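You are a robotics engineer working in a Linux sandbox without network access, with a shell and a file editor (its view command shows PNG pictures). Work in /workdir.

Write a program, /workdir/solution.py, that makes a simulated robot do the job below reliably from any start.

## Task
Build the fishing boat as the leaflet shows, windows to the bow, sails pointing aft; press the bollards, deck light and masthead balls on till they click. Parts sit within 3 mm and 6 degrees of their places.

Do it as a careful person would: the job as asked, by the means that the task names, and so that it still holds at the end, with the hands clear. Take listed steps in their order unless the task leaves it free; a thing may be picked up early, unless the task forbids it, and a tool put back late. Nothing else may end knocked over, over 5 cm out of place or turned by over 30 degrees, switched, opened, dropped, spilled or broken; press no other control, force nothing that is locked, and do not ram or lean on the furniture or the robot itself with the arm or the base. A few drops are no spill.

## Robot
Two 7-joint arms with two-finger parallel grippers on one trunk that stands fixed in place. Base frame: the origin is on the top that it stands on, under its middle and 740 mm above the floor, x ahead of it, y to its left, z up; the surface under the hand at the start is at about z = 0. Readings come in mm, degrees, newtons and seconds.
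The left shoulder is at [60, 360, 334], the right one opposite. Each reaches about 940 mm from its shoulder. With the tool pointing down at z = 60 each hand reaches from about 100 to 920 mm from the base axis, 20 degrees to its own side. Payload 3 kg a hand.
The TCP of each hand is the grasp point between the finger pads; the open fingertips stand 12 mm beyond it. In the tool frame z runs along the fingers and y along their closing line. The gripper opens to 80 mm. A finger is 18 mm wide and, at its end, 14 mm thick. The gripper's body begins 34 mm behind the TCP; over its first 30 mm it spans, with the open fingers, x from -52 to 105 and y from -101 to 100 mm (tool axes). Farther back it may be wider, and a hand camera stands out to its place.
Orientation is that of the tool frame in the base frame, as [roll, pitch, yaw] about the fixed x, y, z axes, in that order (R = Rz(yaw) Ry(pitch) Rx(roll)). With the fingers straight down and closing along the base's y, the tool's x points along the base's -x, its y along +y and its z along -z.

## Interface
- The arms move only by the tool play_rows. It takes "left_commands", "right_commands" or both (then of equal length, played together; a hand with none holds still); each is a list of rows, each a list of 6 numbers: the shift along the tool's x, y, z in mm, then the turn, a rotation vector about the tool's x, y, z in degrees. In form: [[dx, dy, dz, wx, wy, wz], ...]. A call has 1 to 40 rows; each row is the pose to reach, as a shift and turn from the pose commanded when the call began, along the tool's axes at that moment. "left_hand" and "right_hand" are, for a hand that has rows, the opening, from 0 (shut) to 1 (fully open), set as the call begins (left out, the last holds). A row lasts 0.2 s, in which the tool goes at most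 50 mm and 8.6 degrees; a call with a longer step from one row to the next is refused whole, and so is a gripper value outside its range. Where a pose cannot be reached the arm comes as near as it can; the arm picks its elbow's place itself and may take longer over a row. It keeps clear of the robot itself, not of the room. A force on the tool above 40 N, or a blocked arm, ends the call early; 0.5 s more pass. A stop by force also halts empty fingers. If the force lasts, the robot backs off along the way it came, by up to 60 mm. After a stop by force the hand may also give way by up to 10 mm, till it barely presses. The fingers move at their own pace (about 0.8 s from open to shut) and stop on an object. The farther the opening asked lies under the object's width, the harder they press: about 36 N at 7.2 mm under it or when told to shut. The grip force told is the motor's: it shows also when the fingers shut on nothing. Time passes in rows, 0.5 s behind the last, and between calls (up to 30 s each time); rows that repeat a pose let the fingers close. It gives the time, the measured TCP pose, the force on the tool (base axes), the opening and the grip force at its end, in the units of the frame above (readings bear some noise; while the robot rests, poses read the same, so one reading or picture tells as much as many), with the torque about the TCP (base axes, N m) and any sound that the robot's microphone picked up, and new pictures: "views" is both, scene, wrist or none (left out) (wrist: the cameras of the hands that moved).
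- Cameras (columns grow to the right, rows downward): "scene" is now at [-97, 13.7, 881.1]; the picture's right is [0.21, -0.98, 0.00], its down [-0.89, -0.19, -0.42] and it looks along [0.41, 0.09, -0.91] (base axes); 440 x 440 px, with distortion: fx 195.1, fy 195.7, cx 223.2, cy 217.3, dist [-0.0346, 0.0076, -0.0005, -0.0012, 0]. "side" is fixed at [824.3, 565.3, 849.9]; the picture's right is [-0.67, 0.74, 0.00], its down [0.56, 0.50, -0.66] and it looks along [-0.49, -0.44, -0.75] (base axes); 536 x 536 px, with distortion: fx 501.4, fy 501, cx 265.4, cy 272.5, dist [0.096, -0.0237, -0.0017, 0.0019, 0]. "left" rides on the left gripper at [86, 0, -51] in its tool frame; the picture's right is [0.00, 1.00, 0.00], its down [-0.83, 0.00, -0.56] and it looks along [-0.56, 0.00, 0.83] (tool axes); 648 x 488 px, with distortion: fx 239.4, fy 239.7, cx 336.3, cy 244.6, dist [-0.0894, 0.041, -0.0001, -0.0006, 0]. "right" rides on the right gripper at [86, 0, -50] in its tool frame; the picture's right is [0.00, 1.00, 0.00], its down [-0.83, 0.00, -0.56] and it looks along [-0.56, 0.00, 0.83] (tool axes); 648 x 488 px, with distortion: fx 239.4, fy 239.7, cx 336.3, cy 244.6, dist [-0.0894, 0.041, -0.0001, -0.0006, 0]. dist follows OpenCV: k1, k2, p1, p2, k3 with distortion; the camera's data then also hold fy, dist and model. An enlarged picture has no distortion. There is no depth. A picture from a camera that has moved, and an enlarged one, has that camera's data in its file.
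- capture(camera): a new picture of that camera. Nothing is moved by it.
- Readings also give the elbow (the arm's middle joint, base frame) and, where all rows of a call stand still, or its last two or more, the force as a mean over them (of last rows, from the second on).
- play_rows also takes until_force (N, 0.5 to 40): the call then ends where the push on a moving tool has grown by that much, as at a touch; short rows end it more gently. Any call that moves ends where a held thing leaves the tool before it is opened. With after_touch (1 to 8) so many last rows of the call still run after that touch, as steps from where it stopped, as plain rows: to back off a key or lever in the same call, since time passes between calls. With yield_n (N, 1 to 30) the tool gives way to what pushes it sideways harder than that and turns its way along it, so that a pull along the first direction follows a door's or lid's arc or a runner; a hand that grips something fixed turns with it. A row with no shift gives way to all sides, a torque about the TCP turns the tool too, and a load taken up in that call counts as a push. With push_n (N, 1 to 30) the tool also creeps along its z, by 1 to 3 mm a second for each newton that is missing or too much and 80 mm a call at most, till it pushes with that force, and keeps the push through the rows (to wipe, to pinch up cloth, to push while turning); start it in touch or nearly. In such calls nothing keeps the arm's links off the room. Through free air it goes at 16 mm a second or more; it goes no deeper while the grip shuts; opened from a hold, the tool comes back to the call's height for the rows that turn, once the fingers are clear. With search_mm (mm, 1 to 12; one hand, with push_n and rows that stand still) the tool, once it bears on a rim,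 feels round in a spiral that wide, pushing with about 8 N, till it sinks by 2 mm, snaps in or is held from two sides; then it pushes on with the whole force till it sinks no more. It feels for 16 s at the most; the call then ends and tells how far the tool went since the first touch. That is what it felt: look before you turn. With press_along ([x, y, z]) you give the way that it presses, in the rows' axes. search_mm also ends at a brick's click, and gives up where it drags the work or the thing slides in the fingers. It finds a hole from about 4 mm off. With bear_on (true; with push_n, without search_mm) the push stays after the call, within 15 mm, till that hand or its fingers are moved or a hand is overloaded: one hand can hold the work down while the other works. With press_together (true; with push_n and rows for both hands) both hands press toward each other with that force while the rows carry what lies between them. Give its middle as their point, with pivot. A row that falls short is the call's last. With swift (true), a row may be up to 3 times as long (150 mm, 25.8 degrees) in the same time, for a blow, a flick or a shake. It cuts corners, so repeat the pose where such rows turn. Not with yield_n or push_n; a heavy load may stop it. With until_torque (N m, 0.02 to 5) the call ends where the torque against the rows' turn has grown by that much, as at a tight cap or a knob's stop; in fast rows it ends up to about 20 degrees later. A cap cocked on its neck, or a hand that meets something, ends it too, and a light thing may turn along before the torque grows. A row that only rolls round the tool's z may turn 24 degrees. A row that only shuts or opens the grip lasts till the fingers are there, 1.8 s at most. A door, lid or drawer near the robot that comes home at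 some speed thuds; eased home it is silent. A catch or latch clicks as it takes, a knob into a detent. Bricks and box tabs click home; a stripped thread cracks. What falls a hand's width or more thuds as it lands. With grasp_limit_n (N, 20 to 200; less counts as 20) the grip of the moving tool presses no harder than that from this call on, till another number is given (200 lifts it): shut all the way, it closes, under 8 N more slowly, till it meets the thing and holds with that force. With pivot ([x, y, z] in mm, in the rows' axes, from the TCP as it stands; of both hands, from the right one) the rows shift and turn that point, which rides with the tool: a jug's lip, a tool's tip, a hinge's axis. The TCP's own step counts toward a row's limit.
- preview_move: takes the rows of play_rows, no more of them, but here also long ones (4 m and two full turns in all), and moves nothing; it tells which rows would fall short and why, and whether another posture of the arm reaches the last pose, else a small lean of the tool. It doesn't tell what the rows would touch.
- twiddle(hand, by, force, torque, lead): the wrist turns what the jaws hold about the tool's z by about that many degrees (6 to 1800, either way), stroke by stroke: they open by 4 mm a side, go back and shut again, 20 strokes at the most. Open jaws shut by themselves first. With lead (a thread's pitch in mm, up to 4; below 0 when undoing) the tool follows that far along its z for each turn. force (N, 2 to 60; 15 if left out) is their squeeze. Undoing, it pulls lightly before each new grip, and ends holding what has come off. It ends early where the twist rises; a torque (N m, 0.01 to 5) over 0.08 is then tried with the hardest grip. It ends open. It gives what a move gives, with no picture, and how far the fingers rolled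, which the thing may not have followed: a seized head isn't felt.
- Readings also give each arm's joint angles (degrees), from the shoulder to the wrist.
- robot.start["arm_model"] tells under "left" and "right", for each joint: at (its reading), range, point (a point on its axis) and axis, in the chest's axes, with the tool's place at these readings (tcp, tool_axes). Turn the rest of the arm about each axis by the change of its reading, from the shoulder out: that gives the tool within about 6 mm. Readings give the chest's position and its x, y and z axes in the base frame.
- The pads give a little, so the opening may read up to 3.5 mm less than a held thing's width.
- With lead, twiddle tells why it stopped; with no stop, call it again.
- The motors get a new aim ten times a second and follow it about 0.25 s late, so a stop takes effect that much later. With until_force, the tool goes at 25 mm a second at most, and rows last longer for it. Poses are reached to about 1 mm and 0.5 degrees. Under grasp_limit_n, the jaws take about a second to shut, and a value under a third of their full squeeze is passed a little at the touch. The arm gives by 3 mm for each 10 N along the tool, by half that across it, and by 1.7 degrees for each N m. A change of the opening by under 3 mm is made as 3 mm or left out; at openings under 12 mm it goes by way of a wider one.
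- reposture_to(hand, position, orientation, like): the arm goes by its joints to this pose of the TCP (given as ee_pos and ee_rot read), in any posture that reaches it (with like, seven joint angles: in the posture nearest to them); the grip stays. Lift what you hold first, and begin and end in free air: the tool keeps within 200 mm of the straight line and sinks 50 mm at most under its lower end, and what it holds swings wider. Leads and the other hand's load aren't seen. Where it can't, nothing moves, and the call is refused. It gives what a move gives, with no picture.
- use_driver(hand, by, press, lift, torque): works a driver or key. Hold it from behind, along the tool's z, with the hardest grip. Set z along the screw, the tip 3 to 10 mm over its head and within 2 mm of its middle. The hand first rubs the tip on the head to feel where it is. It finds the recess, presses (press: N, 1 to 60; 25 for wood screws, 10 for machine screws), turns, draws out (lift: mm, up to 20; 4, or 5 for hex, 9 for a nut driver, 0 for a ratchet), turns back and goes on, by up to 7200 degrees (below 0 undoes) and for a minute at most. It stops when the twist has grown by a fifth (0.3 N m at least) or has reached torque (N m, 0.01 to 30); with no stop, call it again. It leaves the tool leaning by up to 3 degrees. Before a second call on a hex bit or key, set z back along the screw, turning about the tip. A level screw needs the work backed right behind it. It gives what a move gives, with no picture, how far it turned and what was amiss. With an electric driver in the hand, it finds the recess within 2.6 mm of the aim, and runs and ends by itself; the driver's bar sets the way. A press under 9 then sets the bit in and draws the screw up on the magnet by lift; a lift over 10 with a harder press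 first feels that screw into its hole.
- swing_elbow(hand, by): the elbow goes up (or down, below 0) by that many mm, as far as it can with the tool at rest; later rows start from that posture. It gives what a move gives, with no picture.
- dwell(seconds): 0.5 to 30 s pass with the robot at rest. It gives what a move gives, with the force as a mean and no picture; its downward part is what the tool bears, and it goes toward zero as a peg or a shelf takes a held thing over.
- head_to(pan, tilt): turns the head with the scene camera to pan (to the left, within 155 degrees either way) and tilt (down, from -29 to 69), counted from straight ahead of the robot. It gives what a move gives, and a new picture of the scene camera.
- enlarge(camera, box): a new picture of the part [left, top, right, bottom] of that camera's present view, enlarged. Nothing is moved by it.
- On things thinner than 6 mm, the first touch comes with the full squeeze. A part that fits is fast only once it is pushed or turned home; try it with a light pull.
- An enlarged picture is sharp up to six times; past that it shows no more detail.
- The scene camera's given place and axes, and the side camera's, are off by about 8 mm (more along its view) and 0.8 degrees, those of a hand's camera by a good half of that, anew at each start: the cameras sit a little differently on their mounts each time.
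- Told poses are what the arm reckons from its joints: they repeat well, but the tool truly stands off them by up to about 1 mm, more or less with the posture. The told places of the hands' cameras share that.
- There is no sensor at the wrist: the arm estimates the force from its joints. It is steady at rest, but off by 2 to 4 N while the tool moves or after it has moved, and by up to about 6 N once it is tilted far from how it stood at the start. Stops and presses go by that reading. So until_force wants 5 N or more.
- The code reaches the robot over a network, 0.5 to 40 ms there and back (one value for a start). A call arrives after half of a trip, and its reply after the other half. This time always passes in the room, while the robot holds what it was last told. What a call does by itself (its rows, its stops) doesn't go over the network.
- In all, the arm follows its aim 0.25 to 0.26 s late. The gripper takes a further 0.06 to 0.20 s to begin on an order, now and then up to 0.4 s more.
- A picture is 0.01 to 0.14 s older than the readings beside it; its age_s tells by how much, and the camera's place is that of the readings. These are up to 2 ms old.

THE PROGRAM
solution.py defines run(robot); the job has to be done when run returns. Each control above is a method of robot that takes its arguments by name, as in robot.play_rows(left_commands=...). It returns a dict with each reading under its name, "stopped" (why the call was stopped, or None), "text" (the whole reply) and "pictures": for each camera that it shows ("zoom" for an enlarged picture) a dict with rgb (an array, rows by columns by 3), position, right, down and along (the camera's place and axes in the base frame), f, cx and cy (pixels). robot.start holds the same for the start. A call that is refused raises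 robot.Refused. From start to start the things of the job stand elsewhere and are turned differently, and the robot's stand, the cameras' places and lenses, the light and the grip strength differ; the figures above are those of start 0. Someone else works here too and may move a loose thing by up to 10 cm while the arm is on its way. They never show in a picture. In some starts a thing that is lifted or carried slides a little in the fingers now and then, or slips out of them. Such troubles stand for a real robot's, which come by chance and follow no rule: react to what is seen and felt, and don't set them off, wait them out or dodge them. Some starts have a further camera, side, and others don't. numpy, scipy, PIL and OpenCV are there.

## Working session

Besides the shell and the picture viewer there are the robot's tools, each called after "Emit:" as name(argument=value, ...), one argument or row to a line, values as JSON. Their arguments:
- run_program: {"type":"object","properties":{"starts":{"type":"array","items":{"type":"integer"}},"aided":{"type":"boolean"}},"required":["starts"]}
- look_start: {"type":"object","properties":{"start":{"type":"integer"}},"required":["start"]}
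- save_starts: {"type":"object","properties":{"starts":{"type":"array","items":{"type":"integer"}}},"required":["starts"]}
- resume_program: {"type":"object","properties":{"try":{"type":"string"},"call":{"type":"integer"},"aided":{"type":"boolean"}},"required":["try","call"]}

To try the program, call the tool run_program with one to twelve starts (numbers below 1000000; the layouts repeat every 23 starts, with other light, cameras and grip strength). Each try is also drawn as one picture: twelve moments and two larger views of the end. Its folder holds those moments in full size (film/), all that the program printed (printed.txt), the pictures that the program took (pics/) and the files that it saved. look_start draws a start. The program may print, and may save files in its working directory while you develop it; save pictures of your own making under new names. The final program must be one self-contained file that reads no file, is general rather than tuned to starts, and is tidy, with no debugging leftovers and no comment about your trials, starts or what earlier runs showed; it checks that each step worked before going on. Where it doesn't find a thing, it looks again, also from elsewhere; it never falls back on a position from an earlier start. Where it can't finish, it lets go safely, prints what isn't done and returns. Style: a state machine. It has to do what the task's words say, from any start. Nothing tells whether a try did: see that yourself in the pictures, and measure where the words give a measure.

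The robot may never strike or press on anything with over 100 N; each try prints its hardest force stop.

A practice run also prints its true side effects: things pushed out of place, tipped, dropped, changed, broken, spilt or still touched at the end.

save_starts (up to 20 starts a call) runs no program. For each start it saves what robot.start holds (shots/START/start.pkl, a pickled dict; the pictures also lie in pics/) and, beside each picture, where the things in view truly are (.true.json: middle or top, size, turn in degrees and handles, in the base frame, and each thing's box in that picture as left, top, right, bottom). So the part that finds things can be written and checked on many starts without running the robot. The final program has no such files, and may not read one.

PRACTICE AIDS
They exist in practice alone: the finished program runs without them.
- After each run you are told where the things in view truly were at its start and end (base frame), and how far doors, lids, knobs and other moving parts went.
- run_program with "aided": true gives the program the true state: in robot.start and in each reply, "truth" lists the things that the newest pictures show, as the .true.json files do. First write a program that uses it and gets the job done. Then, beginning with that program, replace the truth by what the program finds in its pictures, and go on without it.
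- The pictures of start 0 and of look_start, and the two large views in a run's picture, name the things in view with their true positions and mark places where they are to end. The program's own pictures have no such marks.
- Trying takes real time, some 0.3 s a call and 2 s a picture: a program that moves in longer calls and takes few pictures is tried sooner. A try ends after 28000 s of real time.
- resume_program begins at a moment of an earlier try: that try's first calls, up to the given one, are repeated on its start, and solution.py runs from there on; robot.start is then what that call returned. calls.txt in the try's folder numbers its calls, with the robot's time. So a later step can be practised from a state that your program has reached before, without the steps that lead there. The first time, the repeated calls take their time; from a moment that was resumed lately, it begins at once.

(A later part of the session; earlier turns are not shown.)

```bash
cd /workdir && python3 - <<'E'
import sys; sys.path.insert(0,'dev'); from ed import *
sub('src/f_world.py','''        # What the robot takes for its own body, as upright columns: x, y, radius, top.
        self.columns = [(0, 0, 8, 600), *((arm.shoulder[0] - back, arm.shoulder[1], radius, top) for arm in self.arms
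                                          for back, radius, top in ((0, 72.5, 135), (45, 72.5, 125), (0, 55, 240)))]
''','''        # What the robot takes for its own body, as upright rods with round ends: x, y, radius, bottom, top.
        rods = np.array([(0, 0, 74, 78, 78), (-50, 0, 74, 78, 78), (0, 0, 68, 138, 138), (0, 0, 55, 138, 205)])
        self.body = [(0, 0, 8, 0, 600), *(rod + [*arm.shoulder[:2], 0, 0, 0] for arm in self.arms for rod in rods)]
''')
sub('src/f_world.py','''        for column_x, column_y, radius, top in self.columns:
            aside = np.maximum(np.sqrt((x - column_x) ** 2 + (y - column_y) ** 2) - radius, 0)
            apart = np.sqrt(aside ** 2 + np.maximum(z - top, 0) ** 2)
''','''        for rod_x, rod_y, radius, bottom, top in self.body:
            apart = np.sqrt((x - rod_x) ** 2 + (y - rod_y) ** 2 + (z - np.clip(z, bottom, top)) ** 2) - radius
''')
sub('src/g_plan.py','''def raised(poses, heights):
    out = poses.copy()
    out[:, 2, 3] += heights
    return out

''','')
sub('src/a_geometry.py','def inverse(pose):','''def raised(poses, heights, lean=0.0):
    """The poses moved up; with a lean, they also draw back against the way that their z points."""
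    out = poses.copy()
    out[..., :3, 3] += np.asarray(heights)[..., None] * (UP - lean * poses[..., :3, 2] * [1, 1, 0])
    return out


def inverse(pose):''')
sub('src/g_plan.py','''# A way to take a part: the tool's pose in the base frame, in the part's axes, and there once the fingers have shut.
''','''ROUGH_LEAN = 0.35       # in a cramped place, a tilted hand comes down aslant
# A way to take a part: the tool's pose in the base frame, in the part's axes, and there once the fingers have shut.
''')
sub('src/g_plan.py','''("width", float), ("opening", float), ("sound", bool)])''','''("width", float), ("opening", float), ("lean", float), ("sound", bool)])''')
sub('src/g_plan.py','def hand_room(self, poses, heights, openings, skip=(), enough=HAND_ROOM):','def hand_room(self, poses, heights, openings, skip=(), enough=HAND_ROOM, lean=0.0):')
sub('src/g_plan.py','raised(poses[alive], share * heights[alive]), openings','raised(poses[alive], share * heights[alive], lean), openings')
sub('src/g_plan.py','near=None, limit=np.inf):\n        """The cheapest of the tool poses to which the arm can come straight down','near=None, limit=np.inf, lean=0.0):\n        """The cheapest of the tool poses to which the arm can come straight down')
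sub('src/g_plan.py','share * heights[index[some]]))','share * heights[index[some]], lean))')
sub('src/g_plan.py','''APPROACH, tried["opening"])
                tried["cost"] += crowding(room)
''','''APPROACH, tried["opening"], lean=ROUGH_LEAN)
                tried["cost"] += crowding(room)
                tried["lean"] = ROUGH_LEAN
''')
sub('src/g_plan.py','''self.lift(part), [part], idle, limit=spare - 1)''','''self.lift(part), [part], idle, limit=spare - 1,
                              lean=group["lean"][0])''')
sub('src/h_hand.py','''the height to go straight back to
''','''the height to go straight back to
        self.lean = 0.0                 # how far from upright that way is
''')
sub('src/h_hand.py','''    def dive(self):
        """Notes the height from which it is going down among things."""
        self.way_out = self.pose[2, 3]
''','''    def dive(self, lean=0.0):
        """Notes from where it is going down among things."""
        self.way_out, self.lean = self.pose[2, 3], lean
''')
sub('src/h_hand.py','self.glide(shifted(self.pose, rise * UP), 12, **options)','self.glide(raised(self.pose, rise, self.lean), 12, **options)')
sub('src/j_builder.py','''        hand.dive()
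        for height, pace in ((MID_LOOK, 12), (0.0, 5)):
            if not hand.glide(shifted(pose @ hold["stance"], height * UP), pace, until_force=10):''','''        hand.dive(hold["lean"])
        for height, pace in ((MID_LOOK, 12), (0.0, 5)):
            if not hand.glide(raised(pose @ hold["stance"], height, hold["lean"]), pace, until_force=10):''')
sub('src/j_builder.py','''hold["opening"], [part])[0]
        if gap(found, planned)''','''hold["opening"], [part],
                                      lean=hold["lean"])[0]
        if gap(found, planned)''')
sub('src/j_builder.py','''        hand, top = self.hand, self.hand.pose[2, 3]
        if self.step.kind is BALL:''','''        hand = self.hand
        hand.dive()
        if self.step.kind is BALL:''')
sub('src/j_builder.py','''        hand.way_out = top
        return State.AIM''','''        return State.AIM''')
# sails may be taken a little askew
sub('src/d_kit.py','''    clicks: bool = False
''','''    skews: tuple = (0,)             # by how much the fingers may be turned round it
    clicks: bool = False
''')
sub('src/d_kit.py','''        sides = [(np.eye(4), width, length, self.grippable), (frame(yaw=90), length, width, self.grippable),
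''','''        sides = [*((frame(yaw=skew), width, length, self.grippable) for skew in self.skews),
                 (frame(yaw=90), length, width, self.grippable),
''')
sub('src/d_kit.py','360, (16,), (76, 82), (0, 85))','360, (16,), (76, 82), (0, 85), (0, 22, -22))')
sub('src/d_kit.py','360, (16,), (66, 72), (0, 72))','360, (16,), (66, 72), (0, 72), (0, 22, -22))')
sub('src/g_plan.py','0.3 * (axes[1, 1] < 0.5)','(0.3 if length else 1.5) * (axes[1, 1] < 1)')
E
sed -n '/def sight/,/return State.AIM/p' src/j_builder.py; sed -n '/def measure_seat/,/^    def /p' src/i_scout.py
python3 build.py dev/tail.py dev/opt.py; (python3 dev/p2.py v "orange sail" 23_7; python3 dev/p2.py v "deck light" 23_4) & python3 dev/p2.py v collar 23_9; wait
```

```text
    def sight(self):
        """Measures the seat from above. A ball would hide its masthead, so the hand draws back from that."""
        hand = self.hand
        hand.dive()
        if self.step.kind is BALL:
            hand.glide(hand.pose @ frame(18 * CAMERA_MOUNT[:3, 1]), 10, until_force=10)
        wide = self.scout.wide(hand)
        if self.scout.track(wide, self.world.hull) is False:
            return State.LOOK_ROUND
        self.seat = self.scout.measure_seat(hand, self.step, wide)
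        return State.AIM
    def measure_seat(self, hand, step, wide):
        """The pose in which the held part will sit, from the hull or from the part that is to carry it."""
        world = self.world
        view = hand.look(carry(world.hull.pose, np.add(step.seat, step.slide * UP)), 0.6 * step.kind.shape.radius + 20)
        wide.screens = view.screens = world.screens([world.hull])
        hull, _ = refine([wide], HULL.shape, world.hull.pose, (2, 2, 1, 0.1, 0.1, 1), (3, 2, 2), step.seat)
        hull, _ = refine([view], HULL.shape, hull, (0.3, 0.3, 0, 0, 0, 0), (4, 3, 2))
        world.hull.put(hull)
        if step.on:
            carrier = world.parts[step.on]
            if step.kind is BALL:
                self.measure_lean(view, step.on)
            wide.screens = view.screens = world.screens([carrier])
            spread = (0.5, 0.5, 0.3, 0.1, 0.1, 2) if carrier.kind.period else (0.2, 0.2, 0.1, 0.7, 0.7, 0)
            carrier.put(refine([wide, view], carrier.shape, carrier.pose, spread, (10, 7, 5, 3, 2, 2))[0], world.hull)
        return world.seat(step)

    def measure_lean(self, view, mast):
23_7 orange sail    left cost 17.3 (pick 13.4 place 3.8) w16/28 grip [-3.3  1.3 77.9] tilt 62 slant 62/62 q [-33.  -5.   9. 161.  28.  83.  11.] -> [-53.  57. 103. 159.   6.   6. 105.] z 179 idle 0 2.0s 1 1 4 0.8s
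23_7 total 3s
23_9 mast collar    ASIDE mast collar left cost 45.8 (pick 40.1 place 4.9) w19/49 grip [ 4.9 -0.  22.6][1, 7, 2, 16, 0, -12] tilt 57 slant 57/57 q [ -7.   3.  -5. 165.   6.  68.   2.] -> [ 59.  47.  15.  92. -69.  79. -41.] z 23 idle 0 4.0s 1 1 3 0.2s
23_9 mast collar    left cost 10.3 (pick 1.1 place 9.2) w19/31 grip [ 0.  0. 14.] tilt 0 slant 0/0 q [ 57.  37.   1. 104.  -1.  40. -17.] -> [ 57. -14.   3. 148.   1.  45.  31.] z 174 idle 0 1.0s 1 1 1 0.0s
23_9 total 5s
23_4 deck light     NONE 1.9s 
23_4 total 2s
```

```bash
cd /workdir && python3 - <<'E'
import sys; sys.path.insert(0,'dev'); from ed import *
sub('src/j_builder.py','''        hand = self.hand
        hand.dive()
        if self.step.kind is BALL:''','''        hand = self.hand
        if self.step.kind is BALL:''')
sub('src/j_builder.py','''self.step, wide)
        return State.AIM''','''self.step, wide)
        hand.dive()
        return State.AIM''')
E
python3 build.py dev/tail.py dev/opt.py; cat > dev/q6.py <<'E'
import sys; A0=sys.argv[1:]; sys.argv=['x']; exec(open('/workdir/dev/p2.py').read().split("if __name__=='__main__'")[0])
def nm(s): return f'L{s["link"]}' if s['link']<6 else 'finger' if s['jaw'] else 'cam' if s['at'][0]>30 else 'conn' if s['at'][0]<-30 else 'palmlow' if s['radius']==8 else 'palm' if s['at'][2]>-100 else 'flange'
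for run,name in (('23_9','mast collar'),('23_4','deck light')):
    b=load(run); W=b.world; P=b.planner; step=next(s for s in STEPS if s.name==name); part=W.parts[step]
    with P.ahead(b.todo,step):
        G_=P.rough_picks(part); _print(run,len(G_),[len(g) for g in G_][:3])
        for h in (G_[0][:6] if G_ else []): _print('  cost %.1f'%h['cost'],'tool',h['tool'][:3,3],'z',h['tool'][:3,2].round(2),'open %.0f'%h['opening'],six_of(inverse(h['grip'])@h['stance']).round(), P.hand_room(h['tool'][None],75,h['opening'],lean=.35).round(1))
        best=[]
        for like,side,yaw in level_sides(part):
            o=grid(np.arange(50.,66,2),np.arange(0.,22,3),np.arange(-10.,11,2.5),[0.],np.arange(-40.,41,10),[0.])
            t=picks(part.kind,like,side,yaw,o); k=t['sound']; t=t[k]; o=o[k]
            if len(t):
                c=hand_centres(t['tool'],t['opening']); room=W.room(c,HAND,(),8.)
                j=room.argmax(); per=np.array([W.room(c[j:j+1,[i]],HAND[[i]],(),8.)[0] for i in range(len(HAND))])
                best.append((room[j].round(1),round(yaw),o[j],t['cost'][j].round(1),nm(HAND[per.argmin()]),t['tool'][j][:3,3],P.hand_room(t['tool'][[j]],75,t['opening'][j],lean=.35).round(1)))
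        for x in sorted(best,key=lambda x:-x[0])[:3]: _print('   ',*x)
E
python3 dev/q6.py
```

```text
23_9 1 [8]
  cost 22.4 tool [172.5 382.4  23.1] z [-0.8 -0.1 -0.5] open 80 [-1. 25. -2. -6. -0.  3.] [-0.3]
  cost 23.6 tool [172.2 382.3  23.2] z [-0.8 -0.1 -0.5] open 80 [-2. 25. -2. -5.  0.  4.] [-0.6]
  cost 26.8 tool [193.  372.8  16.5] z [-0.4  0.2 -0.9] open 80 [  1. -25.  -0.  -1.  -0.   2.] [-2.1]
  cost 26.9 tool [174.  382.3  21.5] z [-0.8 -0.1 -0.6] open 80 [-2. 24. -4. -9. -0.  5.] [-1.5]
  cost 27.8 tool [192.7 373.5  16.6] z [-0.4  0.2 -0.9] open 80 [  0. -25.   0.  -1.   0.   1.] [-2.4]
  cost 29.0 tool [174.  379.5  21.6] z [-0.8 -0.1 -0.6] open 78 [-2. 21. -3. -8. -0.  4.] [-2.]
    -1.6 15 [56.   0.   2.5  0.  10.   0. ] 14.9 cam [177.  358.8  21.5] [-2.8]
    -1.9 0 [56.   0.   2.5  0.  30.   0. ] 18.3 finger [176.9 358.4  21.5] [-5.]
    -2.2 30 [56.   0.   2.5  0.   0.   0. ] 13.3 cam [176.6 359.6  21.5] [-4.]
23_4 0 []
    -8.2 30 [ 52.   3.  -5.   0. -40.   0.] 18.6 cam [ 173.3 -381.6   16.9] [-8.2]
    -13.7 300 [52.  0. -5.  0. 40.  0.] 20.3 cam [ 167.1 -385.6   16.9] [-13.7]
    -77.9 120 [ 52.   0.  -5.   0. -40.   0.] 20.3 palmlow [ 164.7 -381.4   16.9] [-77.9]
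```

```bash
cd /workdir && python3 - <<'E'
import sys; sys.path.insert(0,'dev'); from ed import *
between('src/g_plan.py','def pad_overlaps','def level_sides','''def pad_overlaps(grips, reach, heights):
    """Along how many mm of a side's height the pads bear within `reach` of its middle; the grips are in its axes."""
    overlaps = []
    for inwards in (-3, 0, 3) if reach else (0,):
        along = np.clip(grips[:, 0, 3:] + inwards, -reach, reach)
        points = np.stack(np.broadcast_arrays(along, 0, np.arange(*heights, 0.5)), -1) - grips[:, None, :3, 3]
        x, _, z = np.moveaxis(points @ grips[:, :3, :3], -1, 0)
        overlaps.append(0.5 * np.sum((np.abs(x) < 8) & (z > -4.5) & (z < 10.5), 1))
    return np.max(overlaps, 0)


''')
sub('src/g_plan.py','def picks(kind, like, side, yaw, options):','def picks(kind, like, side, yaw, options, rough=False):')
sub('src/g_plan.py','''    line as they shut.
''','''    line as they shut. A rough pick may pinch a round part a little off its middle.
''')
sub('src/g_plan.py','''    overlap = pad_overlaps(inverse(like @ axes) @ higher_pad, length, heights)
    flaw = np.maximum(4.5 - overlap, 0) + np.maximum(opening - 84, 0)
    found["sound"] = flaw == 0
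''','''    overlap, pinch = (pad_overlaps(inverse(like @ axes) @ higher_pad, max(length / 2 - 2, reach), heights)
                      for reach in (0, 0.15 * width * rough))
    flaw = np.maximum(4.5 - np.maximum(overlap, pinch), 0) + np.maximum(opening - 84, 0)
    found["sound"], found["lean"] = flaw == 0, ROUGH_LEAN * rough
''')
sub('src/g_plan.py','''                tried["lean"] = ROUGH_LEAN
''','')
sub('src/g_plan.py','tried = picks(part.kind, like, side, yaw, options)','tried = picks(part.kind, like, side, yaw, options, rough=True)')
sub('src/g_plan.py','-16, -35, -28), (66, high + 8, length / 2 + 9, 16, 35, 28)','-16, -42, -28), (66, high + 8, length / 2 + 9, 16, 42, 28)')
sub('src/f_world.py','(0, 0, 68, 138, 138)','(0, 0, 66, 138, 138)')
sub('src/e_arm.py','(6, (-42, -10, -50), (-42, 10, -50), 12, 2, 33)','(6, (-42, -10, -50), (-42, 10, -50), 12, 1, 33)')
sub('src/e_arm.py','(6, (-40, 0, -60), (-40, 0, -72), 18, 2, 33)','(6, (-40, 0, -60), (-40, 0, -72), 18, 1, 33)')
E
sed -i 's/t=picks(part.kind,like,side,yaw,o)/t=picks(part.kind,like,side,yaw,o,True)/; s/np.arange(0.,22,3),np.arange(-10.,11,2.5)/np.arange(-4.,22,2),np.arange(-10.,11,2)/' dev/q6.py
python3 build.py dev/tail.py dev/opt.py; python3 dev/q6.py
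```

```text
23_9 2 [30, 23]
  cost 18.1 tool [182.3 358.3  17.2] z [-0.7 -0.4 -0.6] open 39 [ 0. -4.  0. -1. -0.  0.] [0.6]
  cost 18.9 tool [183.2 357.6  17.2] z [-0.7 -0.4 -0.6] open 41 [-0. -5. -0.  0. -0.  0.] [0.4]
  cost 19.9 tool [184.  359.7  16.2] z [-0.7 -0.4 -0.6] open 39 [-0. -4. -0.  1.  0. -4.] [0.5]
  cost 20.9 tool [180.4 360.9  19.3] z [-0.7 -0.4 -0.6] open 33 [ 0. -1.  0. -2. -0. -1.] [-0.3]
  cost 21.0 tool [183.2 359.7  17.3] z [-0.7 -0.4 -0.6] open 38 [-0. -3. -0.  2.  0. -2.] [-0.2]
  cost 21.1 tool [181.8 358.4  16.6] z [-0.7 -0.4 -0.6] open 38 [ -0.  -1.  -0.   9.   0. -11.] [-0.1]
    0.7 45 [ 56.  20.   4.   0. -20.   0.] 19.1 cam [177.4 361.   22.2] [-2.4]
    0.6 0 [56. -4.  6.  0. 30.  0.] 22.7 conn [180.4 358.4  20.5] [-2.3]
    0.6 30 [56. -4.  4.  0.  0.  0.] 15.3 conn [177.9 360.4  20.5] [-3.2]
23_4 1 [20]
  cost 21.0 tool [ 179.9 -401.1   15.2] z [-0.8 -0.2 -0.6] open 77 [  4. -22.   6. -14.   0.  11.] [0.7]
  cost 21.4 tool [ 180.5 -402.6   15.4] z [-0.8 -0.2 -0.6] open 80 [  5. -24.   6. -14.  -0.  11.] [0.1]
  cost 21.6 tool [ 180.1 -396.3   16.1] z [-0.8 -0.2 -0.6] open 68 [  3. -18.   4. -14.  -0.  10.] [0.8]
  cost 22.2 tool [ 178.7 -403.4   15.8] z [-0.8 -0.1 -0.6] open 80 [  5. -24.   6. -15.  -0.  12.] [0.3]
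  cost 22.2 tool [ 183.5 -402.1   15.4] z [-0.7 -0.2 -0.7] open 80 [  4. -25.   5. -11.  -0.   9.] [0.3]
  cost 22.4 tool [ 181.5 -403.    15.7] z [-0.7 -0.1 -0.7] open 80 [  5. -25.   6. -14.  -0.  11.] [1.4]
    0.6 30 [ 56.   2. -10.   0. -40.   0.] 25.3 conn [ 174.3 -381.1   20.5] [4.6]
    -5.2 300 [ 56.   0. -10.   0.  40.   0.] 25.9 cam [ 167.2 -385.7   20.5] [-5.2]
    -76.0 120 [ 52.   4.  -4.   0. -40.   0.] 21.8 palmlow [ 162.7 -378.    15.9] [-76.]
```

Emit:
run_program(
  starts=[3,4,6,7,8,9,21,0,1,2,5,11],
  aided=true,
)

```text
start 3: the program ran to its end; ended at 593 s after 441 calls; force stops 0; side effects: none; picture: runs/029_start3/film.png
truly, at the start (base frame, mm): boat hull middle [288.0, 55.0, 68.0], turned -90.0 degrees; deckhouse middle [217.0, -316.0, 13.0], turned 109.0 degrees; wheelhouse middle [456.0, -49.0, 16.0], turned 26.0 degrees; cabin roof middle [95.0, -175.0, 8.0], turned -119.0 degrees; red side lamp middle [429.0, 352.0, 9.0], turned 16.0 degrees; green side lamp middle [176.0, 403.0, 9.0], turned -78.0 degrees; smokestack middle [450.0, -247.0, 23.0], turned 58.0 degrees; teal fish load middle [429.0, -143.0, 12.0], turned -3.0 degrees; orange fish load middle [408.0, 70.0, 12.0], turned 96.0 degrees; winch drum middle [278.0, -207.0, 11.0], turned -127.0 degrees; mast middle [363.0, 430.0, 82.0], turned -66.0 degrees; orange sail middle [284.0, 434.0, 54.0], turned -66.0 degrees; mast middle [301.0, 567.0, 82.0], turned -66.0 degrees; white sail middle [242.0, 528.0, 48.0], turned -66.0 degrees; mast collar middle [491.0, 255.0, 8.0], turned -74.0 degrees; deck light middle [81.0, 43.0, 8.0], turned -80.0 degrees
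truly, at the end (base frame, mm): boat hull middle [288.0, 55.0, 68.0], turned -90.0 degrees; deckhouse middle [287.0, 122.0, 75.0], turned -90.0 degrees; wheelhouse middle [287.0, 98.0, 104.0], turned -90.0 degrees; cabin roof middle [288.0, 98.0, 128.0], turned 91.0 degrees; red side lamp middle [308.0, 99.0, 137.0], turned -73.0 degrees; green side lamp middle [176.0, 403.0, 9.0], turned -78.0 degrees; smokestack middle [287.0, 145.0, 111.0], turned 118.0 degrees; teal fish load middle [288.0, 42.0, 74.0], turned 91.0 degrees; orange fish load middle [288.0, 6.0, 74.0], turned 90.0 degrees; winch drum middle [289.0, -85.0, 73.0], turned -112.0 degrees; mast middle [363.0, 430.0, 82.0], turned -66.0 degrees; orange sail middle [284.0, 434.0, 54.0], turned -66.0 degrees; mast middle [301.0, 567.0, 82.0], turned -66.0 degrees; white sail middle [242.0, 528.0, 48.0], turned -66.0 degrees; mast collar middle [491.0, 255.0, 8.0], turned -74.0 degrees; deck light middle [288.0, 98.0, 139.0], turned -164.0 degrees
left 8 real 1253 | 4 [205] take: the grip missed the part; [439] plan: no way to bring the green side lamp to its place; [439] plan: no way to bring the green side lamp to its place; [439] plan: no way to bring the green side lamp to its place

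start 4: the program ran to its end; ended at 903 s after 747 calls; force stops 0; side effects: none; picture: runs/029_start4/film.png
truly, at the start (base frame, mm): boat hull middle [223.0, 17.0, 68.0], turned -103.0 degrees; deckhouse middle [260.0, -296.0, 13.0], turned -148.0 degrees; wheelhouse middle [18.0, -147.0, 16.0], turned -131.0 degrees; cabin roof middle [421.0, -184.0, 8.0], turned -1.0 degrees; red side lamp middle [169.0, 243.0, 9.0], turned -1.0 degrees; green side lamp middle [288.0, 237.0, 9.0], turned 96.0 degrees; smokestack middle [374.0, -10.0, 23.0], turned 39.0 degrees; teal fish load middle [250.0, -388.0, 12.0], turned 104.0 degrees; orange fish load middle [494.0, -175.0, 12.0], turned 157.0 degrees; winch drum middle [398.0, -259.0, 11.0], turned -18.0 degrees; mast middle [448.0, 264.0, 82.0], turned -94.0 degrees; orange sail middle [380.0, 304.0, 54.0], turned -94.0 degrees; mast middle [458.0, 413.0, 82.0], turned -94.0 degrees; white sail middle [388.0, 408.0, 48.0], turned -94.0 degrees; mast collar middle [236.0, 397.0, 8.0], turned -71.0 degrees; deck light middle [166.0, -383.0, 8.0], turned -143.0 degrees
truly, at the end (base frame, mm): boat hull middle [223.0, 17.0, 68.0], turned -103.0 degrees; deckhouse middle [239.0, 84.0, 75.0], turned -103.0 degrees; wheelhouse middle [233.0, 60.0, 104.0], turned -104.0 degrees; cabin roof middle [234.0, 60.0, 128.0], turned 78.0 degrees; red side lamp middle [254.0, 56.0, 137.0], turned 76.0 degrees; green side lamp middle [213.0, 64.0, 137.0], turned 22.0 degrees; smokestack middle [244.0, 106.0, 111.0], turned 41.0 degrees; teal fish load middle [220.0, 6.0, 74.0], turned 77.0 degrees; orange fish load middle [212.0, -31.0, 74.0], turned -104.0 degrees; winch drum middle [191.0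, -119.0, 73.0], turned -137.0 degrees; mast middle [200.0, -80.0, 132.0], turned -139.0 degrees; orange sail middle [208.0, -45.0, 143.0], turned -103.0 degrees; mast middle [255.0, 152.0, 132.0], turned -145.0 degrees; white sail middle [260.0, 175.0, 133.0], turned -103.0 degrees; mast collar middle [200.0, -81.0, 94.0], turned -132.0 degrees; deck light middle [233.0, 60.0, 139.0], turned -118.0 degrees
solution.py:1871: RuntimeWarning: invalid value encountered in sqrt
  if len(points) < 100 or np.sqrt(np.linalg.eigvalsh(np.cov(points[:, :2].T))[0]) < 18:
left 0 real 2013 | 3 [64] take: the part is not where it was; [288] take: a part slipped out of the left hand; [369] take: a part slipped out of the right hand

start 6: the program ran to its end; ended at 909 s after 724 calls; force stops 0; side effects: none; picture: runs/029_start6/film.png
truly, at the start (base frame, mm): boat hull middle [287.0, 90.0, 68.0], turned -90.0 degrees; deckhouse middle [254.0, -197.0, 13.0], turned 1.0 degrees; wheelhouse middle [412.0, -202.0, 16.0], turned 171.0 degrees; cabin roof middle [46.0, -187.0, 8.0], turned -123.0 degrees; red side lamp middle [456.0, 266.0, 9.0], turned 133.0 degrees; green side lamp middle [190.0, 363.0, 9.0], turned 37.0 degrees; smokestack middle [461.0, -358.0, 23.0], turned -77.0 degrees; teal fish load middle [151.0, -91.0, 12.0], turned -122.0 degrees; orange fish load middle [479.0, -227.0, 12.0], turned -25.0 degrees; winch drum middle [161.0, 6.0, 11.0], turned 101.0 degrees; mast middle [442.0, 375.0, 82.0], turned -97.0 degrees; orange sail middle [377.0, 419.0, 54.0], turned -97.0 degrees; mast middle [460.0, 524.0, 82.0], turned -97.0 degrees; white sail middle [390.0, 522.0, 48.0], turned -97.0 degrees; mast collar middle [298.0,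 448.0, 8.0], turned 40.0 degrees; deck light middle [259.0, -399.0, 8.0], turned -132.0 degrees
truly, at the end (base frame, mm): boat hull middle [287.0, 90.0, 68.0], turned -90.0 degrees; deckhouse middle [286.0, 158.0, 75.0], turned -90.0 degrees; wheelhouse middle [287.0, 135.0, 104.0], turned -90.0 degrees; cabin roof middle [287.0, 135.0, 128.0], turned 90.0 degrees; red side lamp middle [307.0, 135.0, 137.0], turned 57.0 degrees; green side lamp middle [266.0, 135.0, 137.0], turned 8.0 degrees; smokestack middle [287.0, 182.0, 111.0], turned -32.0 degrees; teal fish load middle [287.0, 79.0, 74.0], turned -90.0 degrees; orange fish load middle [287.0, 42.0, 74.0], turned -90.0 degrees; winch drum middle [288.0, -49.0, 73.0], turned 116.0 degrees; mast middle [288.0, -9.0, 132.0], turned -151.0 degrees; orange sail middle [287.0, 27.0, 143.0], turned -89.0 degrees; mast middle [286.0, 228.0, 132.0], turned -156.0 degrees; white sail middle [285.0, 252.0, 133.0], turned -87.0 degrees; mast collar middle [288.0, -10.0, 94.0], turned 144.0 degrees; deck light middle [287.0, 134.0, 139.0], turned -13.0 degrees
left 0 real 2011 | 2 [100] search: a part is nowhere to be seen; [228] take: the part is not where it was

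start 7: the program ran to its end; ended at 1613 s after 1591 calls; force stops 0; side effects: none; picture: runs/029_start7/film.png
truly, at the start (base frame, mm): boat hull middle [285.0, 40.0, 68.0], turned -90.0 degrees; deckhouse middle [150.0, -214.0, 13.0], turned 20.0 degrees; wheelhouse middle [97.0, -18.0, 16.0], turned 168.0 degrees; cabin roof middle [283.0, -199.0, 8.0], turned 127.0 degrees; red side lamp middle [172.0, 104.0, 9.0], turned 11.0 degrees; green side lamp middle [156.0, 272.0, 9.0], turned -146.0 degrees; smokestack middle [379.0, -442.0, 23.0], turned -139.0 degrees; teal fish load middle [463.0, -261.0, 12.0], turned -27.0 degrees; orange fish load middle [345.0, -301.0, 12.0], turned 32.0 degrees; winch drum middle [287.0, -291.0, 11.0], turned -14.0 degrees; mast middle [316.0, 334.0, 82.0], turned -104.0 degrees; orange sail middle [257.0, 386.0, 54.0], turned -104.0 degrees; mast middle [352.0, 480.0, 82.0], turned -104.0 degrees; white sail middle [282.0, 487.0, 48.0], turned -104.0 degrees; mast collar middle [534.0, 451.0, 8.0], turned 110.0 degrees; deck light middle [412.0, -13.0, 8.0], turned 101.0 degrees
truly, at the end (base frame, mm): boat hull middle [286.0, 39.0, 68.0], turned -90.0 degrees; deckhouse middle [286.0, 107.0, 75.0], turned -90.0 degrees; wheelhouse middle [286.0, 83.0, 104.0], turned -90.0 degrees; cabin roof middle [285.0, 83.0, 128.0], turned -90.0 degrees; red side lamp middle [306.0, 84.0, 137.0], turned -5.0 degrees; green side lamp middle [265.0, 84.0, 137.0], turned 136.0 degrees; smokestack middle [286.0, 130.0, 111.0], turned -125.0 degrees; teal fish load middle [286.0, 28.0, 74.0], turned 90.0 degrees; orange fish load middle [286.0, -11.0, 74.0], turned -90.0 degrees; winch drum middle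 [286.0, -100.0, 73.0], turned -44.0 degrees; mast middle [285.0, -60.0, 132.0], turned -74.0 degrees; orange sail middle [285.0, -25.0, 143.0], turned -91.0 degrees; mast middle [286.0, 175.0, 132.0], turned -170.0 degrees; white sail middle [268.0, 278.0, 5.0], turned 78.0 degrees; mast collar middle [285.0, -62.0, 94.0], turned -9.0 degrees; deck light middle [286.0, 83.0, 139.0], turned -98.0 degrees
left 3 real 3393 | 5 [1047] search: a part is nowhere to be seen; [1225] search: a part is nowhere to be seen; [1417] search: a part is nowhere to be seen; [1589] search: a part is nowhere to be seen

start 8: the program ran to its end; ended at 951 s after 796 calls; force stops 0; side effects: none; picture: runs/029_start8/film.png
truly, at the start (base frame, mm): boat hull middle [274.0, 70.0, 68.0], turned -87.0 degrees; deckhouse middle [309.0, -411.0, 13.0], turned 129.0 degrees; wheelhouse middle [72.0, -192.0, 16.0], turned 157.0 degrees; cabin roof middle [477.0, -67.0, 8.0], turned -123.0 degrees; red side lamp middle [498.0, 372.0, 9.0], turned 109.0 degrees; green side lamp middle [284.0, 375.0, 9.0], turned -95.0 degrees; smokestack middle [449.0, -243.0, 23.0], turned -73.0 degrees; teal fish load middle [165.0, 25.0, 12.0], turned 133.0 degrees; orange fish load middle [476.0, 117.0, 12.0], turned 156.0 degrees; winch drum middle [311.0, -288.0, 11.0], turned -143.0 degrees; mast middle [415.0, 360.0, 82.0], turned -90.0 degrees; orange sail middle [345.0, 396.0, 54.0], turned -90.0 degrees; mast middle [415.0, 510.0, 82.0], turned -90.0 degrees; white sail middle [345.0, 500.0, 48.0], turned -90.0 degrees; deck light middle [468.0, -328.0, 8.0], turned 87.0 degrees; bollard middle [377.0, 86.0, 9.0], turned -150.0 degrees
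truly, at the end (base frame, mm): boat hull middle [274.0, 70.0, 68.0], turned -87.0 degrees; deckhouse middle [271.0, 138.0, 75.0], turned -87.0 degrees; wheelhouse middle [272.0, 115.0, 104.0], turned -87.0 degrees; cabin roof middle [272.0, 114.0, 128.0], turned -87.0 degrees; red side lamp middle [292.0, 116.0, 137.0], turned 141.0 degrees; green side lamp middle [251.0, 113.0, 137.0], turned -137.0 degrees; smokestack middle [270.0, 161.0, 111.0], turned 5.0 degrees; teal fish load middle [275.0, 58.0, 74.0], turned -87.0 degrees; orange fish load middle [277.0, 21.0, 74.0], turned -88.0 degrees; winch drum middle [281.0, -69.0, 73.0], turned 174.0 degrees; mast middle [279.0, -29.0, 132.0], turned -162.0 degrees; orange sail middle [276.0, 7.0, 143.0], turned -85.0 degrees; mast middle [267.0, 208.0, 132.0], turned -168.0 degrees; white sail middle [263.0, 232.0, 134.0], turned -80.0 degrees; mast collar middle [279.0, -30.0, 94.0], turned 48.0 degrees; deck light middle [272.0, 114.0, 139.0], turned 1.0 degrees
left 0 real 2243 | 1 [486] take: the fingers didn't get round the part

start 9: the program ran to its end; ended at 772 s after 643 calls; force stops 0; side effects: none; picture: runs/029_start9/film.png
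truly, at the start (base frame, mm): boat hull middle [272.0, 96.0, 68.0], turned -88.0 degrees; deckhouse middle [323.0, -319.0, 13.0], turned 134.0 degrees; wheelhouse middle [41.0, -188.0, 16.0], turned -138.0 degrees; cabin roof middle [280.0, -149.0, 8.0], turned 18.0 degrees; red side lamp middle [514.0, 158.0, 9.0], turned -64.0 degrees; green side lamp middle [265.0, 398.0, 9.0], turned -100.0 degrees; smokestack middle [375.0, -156.0, 23.0], turned 108.0 degrees; teal fish load middle [465.0, -163.0, 12.0], turned 118.0 degrees; orange fish load middle [563.0, -292.0, 12.0], turned 23.0 degrees; winch drum middle [144.0, -209.0, 11.0], turned 142.0 degrees; mast middle [415.0, 346.0, 82.0], turned -88.0 degrees; orange sail middle [343.0, 379.0, 54.0], turned -88.0 degrees; mast middle [408.0, 496.0, 82.0], turned -88.0 degrees; white sail middle [339.0, 483.0, 48.0], turned -88.0 degrees; mast collar middle [171.0, 358.0, 8.0], turned -156.0 degrees; deck light middle [465.0, 156.0, 8.0], turned 172.0 degrees
truly, at the end (base frame, mm): boat hull middle [272.0, 96.0, 68.0], turned -88.0 degrees; deckhouse middle [269.0, 163.0, 75.0], turned -88.0 degrees; wheelhouse middle [271.0, 140.0, 104.0], turned -88.0 degrees; cabin roof middle [270.0, 140.0, 128.0], turned 92.0 degrees; red side lamp middle [291.0, 141.0, 137.0], turned -47.0 degrees; green side lamp middle [250.0, 139.0, 137.0], turned -82.0 degrees; smokestack middle [269.0, 187.0, 111.0], turned 157.0 degrees; teal fish load middle [272.0, 84.0, 74.0], turned 92.0 degrees; orange fish load middle [273.0, 46.0, 74.0], turned 92.0 degrees; winch drum middle [276.0, -44.0, 73.0], turned -141.0 degrees; mast middle [275.0, -3.0, 132.0], turned -151.0 degrees; orange sail middle [273.0, 32.0, 143.0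], turned -87.0 degrees; mast middle [267.0, 234.0, 132.0], turned -133.0 degrees; white sail middle [266.0, 258.0, 133.0], turned -87.0 degrees; mast collar middle [275.0, -5.0, 94.0], turned -58.0 degrees; deck light middle [270.0, 140.0, 139.0], turned 2.0 degrees
left 0 real 1710 | 3 [468] take: the fingers didn't get round the part; [476] take: the fingers didn't get round the part; [484] take: the fingers didn't get round the part

start 21: the program ran to its end; ended at 794 s after 669 calls; force stops 0; side effects: none; picture: runs/029_start21/film.png
truly, at the start (base frame, mm): boat hull middle [285.0, -10.0, 68.0], turned -90.0 degrees; deckhouse middle [324.0, -380.0, 13.0], turned 140.0 degrees; wheelhouse middle [155.0, -133.0, 16.0], turned -6.0 degrees; cabin roof middle [188.0, -298.0, 8.0], turned -132.0 degrees; red side lamp middle [182.0, 188.0, 9.0], turned 84.0 degrees; green side lamp middle [254.0, 422.0, 9.0], turned 134.0 degrees; smokestack middle [377.0, -106.0, 23.0], turned -129.0 degrees; teal fish load middle [459.0, 52.0, 12.0], turned -166.0 degrees; orange fish load middle [605.0, -228.0, 12.0], turned -40.0 degrees; winch drum middle [310.0, -244.0, 11.0], turned -105.0 degrees; mast middle [390.0, 233.0, 82.0], turned -117.0 degrees; orange sail middle [345.0, 298.0, 54.0], turned -117.0 degrees; mast middle [460.0, 366.0, 82.0], turned -117.0 degrees; white sail middle [393.0, 390.0, 48.0], turned -117.0 degrees; mast collar middle [206.0, 262.0, 8.0], turned 87.0 degrees; deck light middle [195.0, -186.0, 8.0], turned 57.0 degrees
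truly, at the end (base frame, mm): boat hull middle [285.0, -11.0, 68.0], turned -90.0 degrees; deckhouse middle [285.0, 57.0, 75.0], turned -91.0 degrees; wheelhouse middle [285.0, 34.0, 104.0], turned -90.0 degrees; cabin roof middle [285.0, 33.0, 128.0], turned 88.0 degrees; red side lamp middle [305.0, 32.0, 137.0], turned 85.0 degrees; green side lamp middle [264.0, 34.0, 137.0], turned 165.0 degrees; smokestack middle [285.0, 80.0, 111.0], turned -87.0 degrees; teal fish load middle [285.0, -22.0, 74.0], turned 90.0 degrees; orange fish load middle [285.0, -61.0, 74.0], turned -90.0 degrees; winch drum middle [285.0, -150.0, 73.0], turned -135.0 degrees; mast middle [285.0, -110.0, 132.0], turned -135.0 degrees; orange sail middle [285.0, -74.0, 143.0], turned -90.0 degrees; mast middle [285.0, 127.0, 132.0], turned -105.0 degrees; white sail middle [286.0, 151.0, 133.0], turned -91.0 degrees; mast collar middle [285.0, -112.0, 94.0], turned 57.0 degrees; deck light middle [285.0, 33.0, 139.0], turned 15.0 degrees
left 0 real 1835 | 1 [205] carry: a part slipped out of the right hand

start 0: the program ran to its end; ended at 353 s after 231 calls; force stops 0; side effects: none; picture: runs/029_start0/film.png
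truly, at the start (base frame, mm): boat hull middle [285.0, 40.0, 68.0], turned -90.0 degrees; deckhouse middle [132.0, -169.0, 13.0], turned -37.0 degrees; wheelhouse middle [432.0, -172.0, 16.0], turned -67.0 degrees; cabin roof middle [278.0, -305.0, 8.0], turned -59.0 degrees; red side lamp middle [362.0, 593.0, 9.0], turned -5.0 degrees; green side lamp middle [371.0, 528.0, 9.0], turned -174.0 degrees; smokestack middle [400.0, -322.0, 23.0], turned 97.0 degrees; teal fish load middle [105.0, -67.0, 12.0], turned -122.0 degrees; orange fish load middle [537.0, -183.0, 12.0], turned 130.0 degrees; winch drum middle [486.0, 61.0, 11.0], turned 165.0 degrees; mast middle [474.0, 205.0, 82.0], turned -88.0 degrees; orange sail middle [403.0, 239.0, 54.0], turned -88.0 degrees; mast middle [469.0, 355.0, 82.0], turned -88.0 degrees; white sail middle [399.0, 342.0, 48.0], turned -88.0 degrees; mast collar middle [390.0, 416.0, 8.0], turned -80.0 degrees; deck light middle [410.0, -94.0, 8.0], turned 17.0 degrees
truly, at the end (base frame, mm): boat hull middle [285.0, 39.0, 68.0], turned -90.0 degrees; deckhouse middle [132.0, -169.0, 13.0], turned -37.0 degrees; wheelhouse middle [432.0, -172.0, 16.0], turned -67.0 degrees; cabin roof middle [278.0, -305.0, 8.0], turned -59.0 degrees; red side lamp middle [362.0, 593.0, 9.0], turned -5.0 degrees; green side lamp middle [371.0, 528.0, 9.0], turned -174.0 degrees; smokestack middle [400.0, -322.0, 23.0], turned 97.0 degrees; teal fish load middle [449.0, -11.0, 12.0], turned -30.0 degrees; orange fish load middle [285.0, -10.0, 74.0], turned 90.0 degrees; winch drum middle [285.0, -100.0, 73.0], turned 107.0 degrees; mast middle [474.0, 205.0, 82.0], turned -88.0 degrees; orange sail middle [403.0, 239.0, 54.0], turned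 -88.0 degrees; mast middle [469.0, 355.0, 82.0], turned -88.0 degrees; white sail middle [399.0, 342.0, 48.0], turned -88.0 degrees; mast collar middle [390.0, 416.0, 8.0], turned -80.0 degrees; deck light middle [559.0, -202.0, 8.0], turned -60.0 degrees
left 15 real 1005 | 3 [228] plan: no way to bring the teal fish load to its place; [228] plan: no way to bring the teal fish load to its place; [228] plan: no way to bring the teal fish load to its place

start 1: the program ran to its end; ended at 735 s after 637 calls; force stops 0; side effects: none; picture: runs/029_start1/film.png
truly, at the start (base frame, mm): boat hull middle [330.0, 69.0, 68.0], turned 89.0 degrees; deckhouse middle [82.0, -149.0, 13.0], turned 102.0 degrees; wheelhouse middle [243.0, -348.0, 16.0], turned 153.0 degrees; cabin roof middle [130.0, 91.0, 8.0], turned -104.0 degrees; red side lamp middle [494.0, 340.0, 9.0], turned 6.0 degrees; green side lamp middle [539.0, 441.0, 9.0], turned -77.0 degrees; smokestack middle [441.0, -44.0, 23.0], turned -34.0 degrees; teal fish load middle [455.0, -293.0, 12.0], turned 68.0 degrees; orange fish load middle [494.0, 33.0, 12.0], turned 107.0 degrees; winch drum middle [374.0, -221.0, 11.0], turned 99.0 degrees; mast middle [436.0, 346.0, 82.0], turned -89.0 degrees; orange sail middle [366.0, 381.0, 54.0], turned -89.0 degrees; mast middle [434.0, 496.0, 82.0], turned -89.0 degrees; white sail middle [364.0, 485.0, 48.0], turned -89.0 degrees; mast collar middle [472.0, 247.0, 8.0], turned 25.0 degrees; deck light middle [445.0, -214.0, 8.0], turned -63.0 degrees
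truly, at the end (base frame, mm): boat hull middle [330.0, 69.0, 68.0], turned 89.0 degrees; deckhouse middle [330.0, 2.0, 75.0], turned -91.0 degrees; wheelhouse middle [330.0, 25.0, 104.0], turned 89.0 degrees; cabin roof middle [329.0, 25.0, 128.0], turned 89.0 degrees; red side lamp middle [309.0, 25.0, 137.0], turned 66.0 degrees; green side lamp middle [349.0, 24.0, 137.0], turned -108.0 degrees; smokestack middle [329.0, -22.0, 111.0], turned -4.0 degrees; teal fish load middle [331.0, 81.0, 74.0], turned 89.0 degrees; orange fish load middle [331.0, 118.0, 74.0], turned -90.0 degrees; winch drum middle [333.0, 208.0, 73.0], turned 82.0 degrees; mast middle [333.0, 168.0, 132.0], turned -108.0 degrees; orange sail middle [333.0, 133.0, 143.0], turned 90.0 degrees; mast middle [328.0, -69.0, 132.0], turned 148.0 degrees; white sail middle [332.0, -93.0, 133.0], turned 99.0 degrees; mast collar middle [332.0, 170.0, 94.0], turned 19.0 degrees; deck light middle [330.0, 25.0, 139.0], turned 29.0 degrees
left 0 real 1731 | 0

start 2: the program ran to its end; ended at 905 s after 862 calls; force stops 0; side effects: none; picture: runs/029_start2/film.png
truly, at the start (base frame, mm): boat hull middle [282.0, 99.0, 68.0], turned -88.0 degrees; deckhouse middle [138.0, -198.0, 13.0], turned 69.0 degrees; wheelhouse middle [260.0, -379.0, 16.0], turned -7.0 degrees; cabin roof middle [148.0, -36.0, 8.0], turned 168.0 degrees; red side lamp middle [265.0, 487.0, 9.0], turned 96.0 degrees; green side lamp middle [289.0, 374.0, 9.0], turned -94.0 degrees; smokestack middle [506.0, -252.0, 23.0], turned 171.0 degrees; teal fish load middle [247.0, -154.0, 12.0], turned -38.0 degrees; orange fish load middle [393.0, -54.0, 12.0], turned -159.0 degrees; winch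 drum middle [414.0, 94.0, 11.0], turned -105.0 degrees; mast middle [430.0, 359.0, 82.0], turned -92.0 degrees; orange sail middle [361.0, 397.0, 54.0], turned -92.0 degrees; mast middle [435.0, 509.0, 82.0], turned -92.0 degrees; white sail middle [365.0, 501.0, 48.0], turned -92.0 degrees; mast collar middle [215.0, 336.0, 8.0], turned 19.0 degrees; deck light middle [245.0, -223.0, 8.0], turned 83.0 degrees
truly, at the end (base frame, mm): boat hull middle [282.0, 99.0, 68.0], turned -88.0 degrees; deckhouse middle [279.0, 167.0, 75.0], turned -87.0 degrees; wheelhouse middle [280.0, 143.0, 104.0], turned -87.0 degrees; cabin roof middle [280.0, 143.0, 128.0], turned 93.0 degrees; red side lamp middle [300.0, 144.0, 137.0], turned 83.0 degrees; green side lamp middle [259.0, 142.0, 137.0], turned -136.0 degrees; smokestack middle [278.0, 190.0, 111.0], turned -127.0 degrees; teal fish load middle [283.0, 88.0, 74.0], turned -88.0 degrees; orange fish load middle [284.0, 49.0, 74.0], turned 92.0 degrees; winch drum middle [288.0, -40.0, 73.0], turned -179.0 degrees; mast middle [285.0, 0.0, 132.0], turned 162.0 degrees; orange sail middle [283.0, 36.0, 143.0], turned -87.0 degrees; mast middle [277.0, 237.0, 132.0], turned -151.0 degrees; white sail middle [276.0, 261.0, 134.0], turned -88.0 degrees; mast collar middle [286.0, -1.0, 94.0], turned 174.0 degrees; deck light middle [280.0, 143.0, 139.0], turned 4.0 degrees
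left 0 real 2040 | 2 [179] lift_off: the winch drum doesn't go on; [289] lift_off: the winch drum doesn't go on

start 5: the program ran to its end; ended at 1330 s after 542 calls; force stops 0; side effects: none; picture: runs/029_start5/film.png
truly, at the start (base frame, mm): boat hull middle [304.0, 110.0, 68.0], turned -93.0 degrees; deckhouse middle [130.0, -29.0, 13.0], turned -3.0 degrees; wheelhouse middle [405.0, -197.0, 16.0], turned -21.0 degrees; cabin roof middle [419.0, -394.0, 8.0], turned 33.0 degrees; red side lamp middle [644.0, 331.0, 9.0], turned 0.0 degrees; green side lamp middle [198.0, 187.0, 9.0], turned -30.0 degrees; smokestack middle [506.0, -307.0, 23.0], turned 29.0 degrees; teal fish load middle [420.0, 49.0, 12.0], turned -123.0 degrees; orange fish load middle [131.0, -169.0, 12.0], turned 93.0 degrees; winch drum middle [148.0, 84.0, 11.0], turned 167.0 degrees; mast middle [363.0, 383.0, 82.0], turned -94.0 degrees; orange sail middle [295.0, 424.0, 54.0], turned -94.0 degrees; mast middle [373.0, 533.0, 82.0], turned -94.0 degrees; white sail middle [303.0, 528.0, 48.0], turned -94.0 degrees; mast collar middle [521.0, 353.0, 8.0], turned 143.0 degrees; deck light middle [270.0, -122.0, 8.0], turned 99.0 degrees
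truly, at the end (base frame, mm): boat hull middle [304.0, 110.0, 68.0], turned -93.0 degrees; deckhouse middle [130.0, -29.0, 13.0], turned -3.0 degrees; wheelhouse middle [370.0, -229.0, 16.0], turned -30.0 degrees; cabin roof middle [419.0, -394.0, 8.0], turned 33.0 degrees; green side lamp middle [198.0, 187.0, 9.0], turned -30.0 degrees; smokestack middle [506.0, -307.0, 23.0], turned 29.0 degrees; teal fish load middle [429.0, -89.0, 12.0], turned -120.0 degrees; orange fish load middle [302.0, 60.0, 74.0], turned -92.0 degrees; winch drum middle [298.0, -29.0, 73.0], turned 59.0 degrees; mast middle [363.0, 383.0, 82.0], turned -94.0 degrees; orange sail middle [295.0, 424.0, 54.0], turned -94.0 degrees; mast middle [373.0, 533.0, 82.0], turned -94.0 degrees; white sail middle [303.0, 528.0, 48.0], turned -94.0 degrees; mast collar middle [521.0, 353.0, 8.0], turned 143.0 degrees; deck light middle [270.0, -122.0, 8.0], turned 99.0 degrees; bollard middle [286.0, 277.0, 71.0], turned 52.0 degrees
left 15 real 2442 | 0

start 11: the program ran to its end; ended at 775 s after 627 calls; force stops 0; side effects: none; picture: runs/029_start11/film.png
truly, at the start (base frame, mm): boat hull middle [258.0, 48.0, 68.0], turned -89.0 degrees; deckhouse middle [443.0, -336.0, 13.0], turned -78.0 degrees; wheelhouse middle [249.0, -294.0, 16.0], turned -93.0 degrees; cabin roof middle [521.0, -177.0, 8.0], turned 100.0 degrees; red side lamp middle [390.0, 169.0, 9.0], turned -25.0 degrees; green side lamp middle [391.0, 92.0, 9.0], turned 151.0 degrees; smokestack middle [412.0, -151.0, 23.0], turned -150.0 degrees; teal fish load middle [390.0, -63.0, 12.0], turned 108.0 degrees; orange fish load middle [355.0, -172.0, 12.0], turned 10.0 degrees; winch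 drum middle [155.0, -72.0, 11.0], turned 137.0 degrees; mast middle [338.0, 399.0, 82.0], turned -87.0 degrees; orange sail middle [266.0, 431.0, 54.0], turned -87.0 degrees; mast middle [330.0, 549.0, 82.0], turned -87.0 degrees; white sail middle [260.0, 535.0, 48.0], turned -87.0 degrees; mast collar middle [498.0, 440.0, 8.0], turned 72.0 degrees; deck light middle [298.0, -392.0, 8.0], turned -27.0 degrees
truly, at the end (base frame, mm): boat hull middle [258.0, 48.0, 68.0], turned -89.0 degrees; deckhouse middle [257.0, 115.0, 75.0], turned -89.0 degrees; wheelhouse middle [258.0, 92.0, 104.0], turned -89.0 degrees; cabin roof middle [258.0, 92.0, 128.0], turned 91.0 degrees; red side lamp middle [279.0, 92.0, 137.0], turned -9.0 degrees; green side lamp middle [238.0, 91.0, 137.0], turned 167.0 degrees; smokestack middle [257.0, 138.0, 111.0], turned -104.0 degrees; teal fish load middle [259.0, 37.0, 74.0], turned 91.0 degrees; orange fish load middle [260.0, -3.0, 74.0], turned 91.0 degrees; winch drum middle [261.0, -92.0, 73.0], turned -132.0 degrees; mast middle [261.0, -52.0, 132.0], turned 30.0 degrees; orange sail middle [261.0, -17.0, 143.0], turned -89.0 degrees; mast middle [256.0, 185.0, 132.0], turned -171.0 degrees; white sail middle [254.0, 209.0, 133.0], turned -87.0 degrees; mast collar middle [261.0, -54.0, 94.0], turned 58.0 degrees; deck light middle [258.0, 92.0, 139.0], turned 16.0 degrees
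left 0 real 1762 | 0
```

```bash
cd /workdir; cat dev/seg.sh; grep -n "==\|BLOCKED" runs/029_start5/log.txt | awk '{print $3,$4,$5,$6}' | sed 's/t=.*//' | uniq -c | tail -30; tail -5 runs/029_start5/log.txt | cut -c1-200
```

```text
#!/bin/bash
# seg.sh RUN_START from to : compact log lines between two call numbers
d=$(ls -d /workdir/runs/$(printf %03d ${1%_*})_start${1#*_}); python3 - "$d/log.txt" $2 $3 "$4" <<'PY'
import sys,re
f,a,b,pat=sys.argv[1],int(sys.argv[2]),int(sys.argv[3]),sys.argv[4]
for l in open(f):
    m=re.match(r'\s*\[(\d+)\]',l)
    if m and a<=int(m[1])<=b and not re.search('examine|ringed|find:|track:|settle',l) and (not pat or re.search(pat,l)):
        l=re.sub(r'-?0\.0\b(?!\d)','0',l); l=re.sub(r'\s+',' ',l).replace('until_force','uf').replace('-0. ','0 ').replace(' 0. ',' 0 '); l=re.sub(r' \d+\.\ds ?$','',l)
        print(l.strip()[:175])
PY
      1 take teal fish load
      1 carry teal fish load
      1 set_aside teal fish load
      1 plan teal fish load
      1 approach teal fish load
      1 take teal fish load
      1 carry teal fish load
      1 set_aside teal fish load
      1 plan teal fish load
      1 approach teal fish load
      1 take teal fish load
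      1 carry teal fish load
      1 set_aside teal fish load
      1 plan teal fish load
      1 approach teal fish load
      1 take teal fish load
      1 carry teal fish load
      1 set_aside teal fish load
      1 plan teal fish load
      1 approach teal fish load
      1 take teal fish load
      1 carry teal fish load
      1 set_aside teal fish load
      1 plan teal fish load
      1 approach teal fish load
      1 take teal fish load
      1 carry teal fish load
      1 set_aside teal fish load
      1 give_up teal fish load
      1 finish teal fish load
[540] == give_up teal fish load t=1326
Not done: teal fish load, deckhouse, smokestack, wheelhouse, cabin roof, deck light, red side lamp, green side lamp, fore mast, aft mast, mast collar, orange sail, white sail, fore masthead ball, aft 
[540] == finish teal fish load t=1326
[540]   find: right 1 legs p1.0 to [  0. -45.   0. 105.   0. 120. -45.] tcp [ 274. -360.  672.] 0.0s
[542] END sim 1330 real 2442 cpu 753
```

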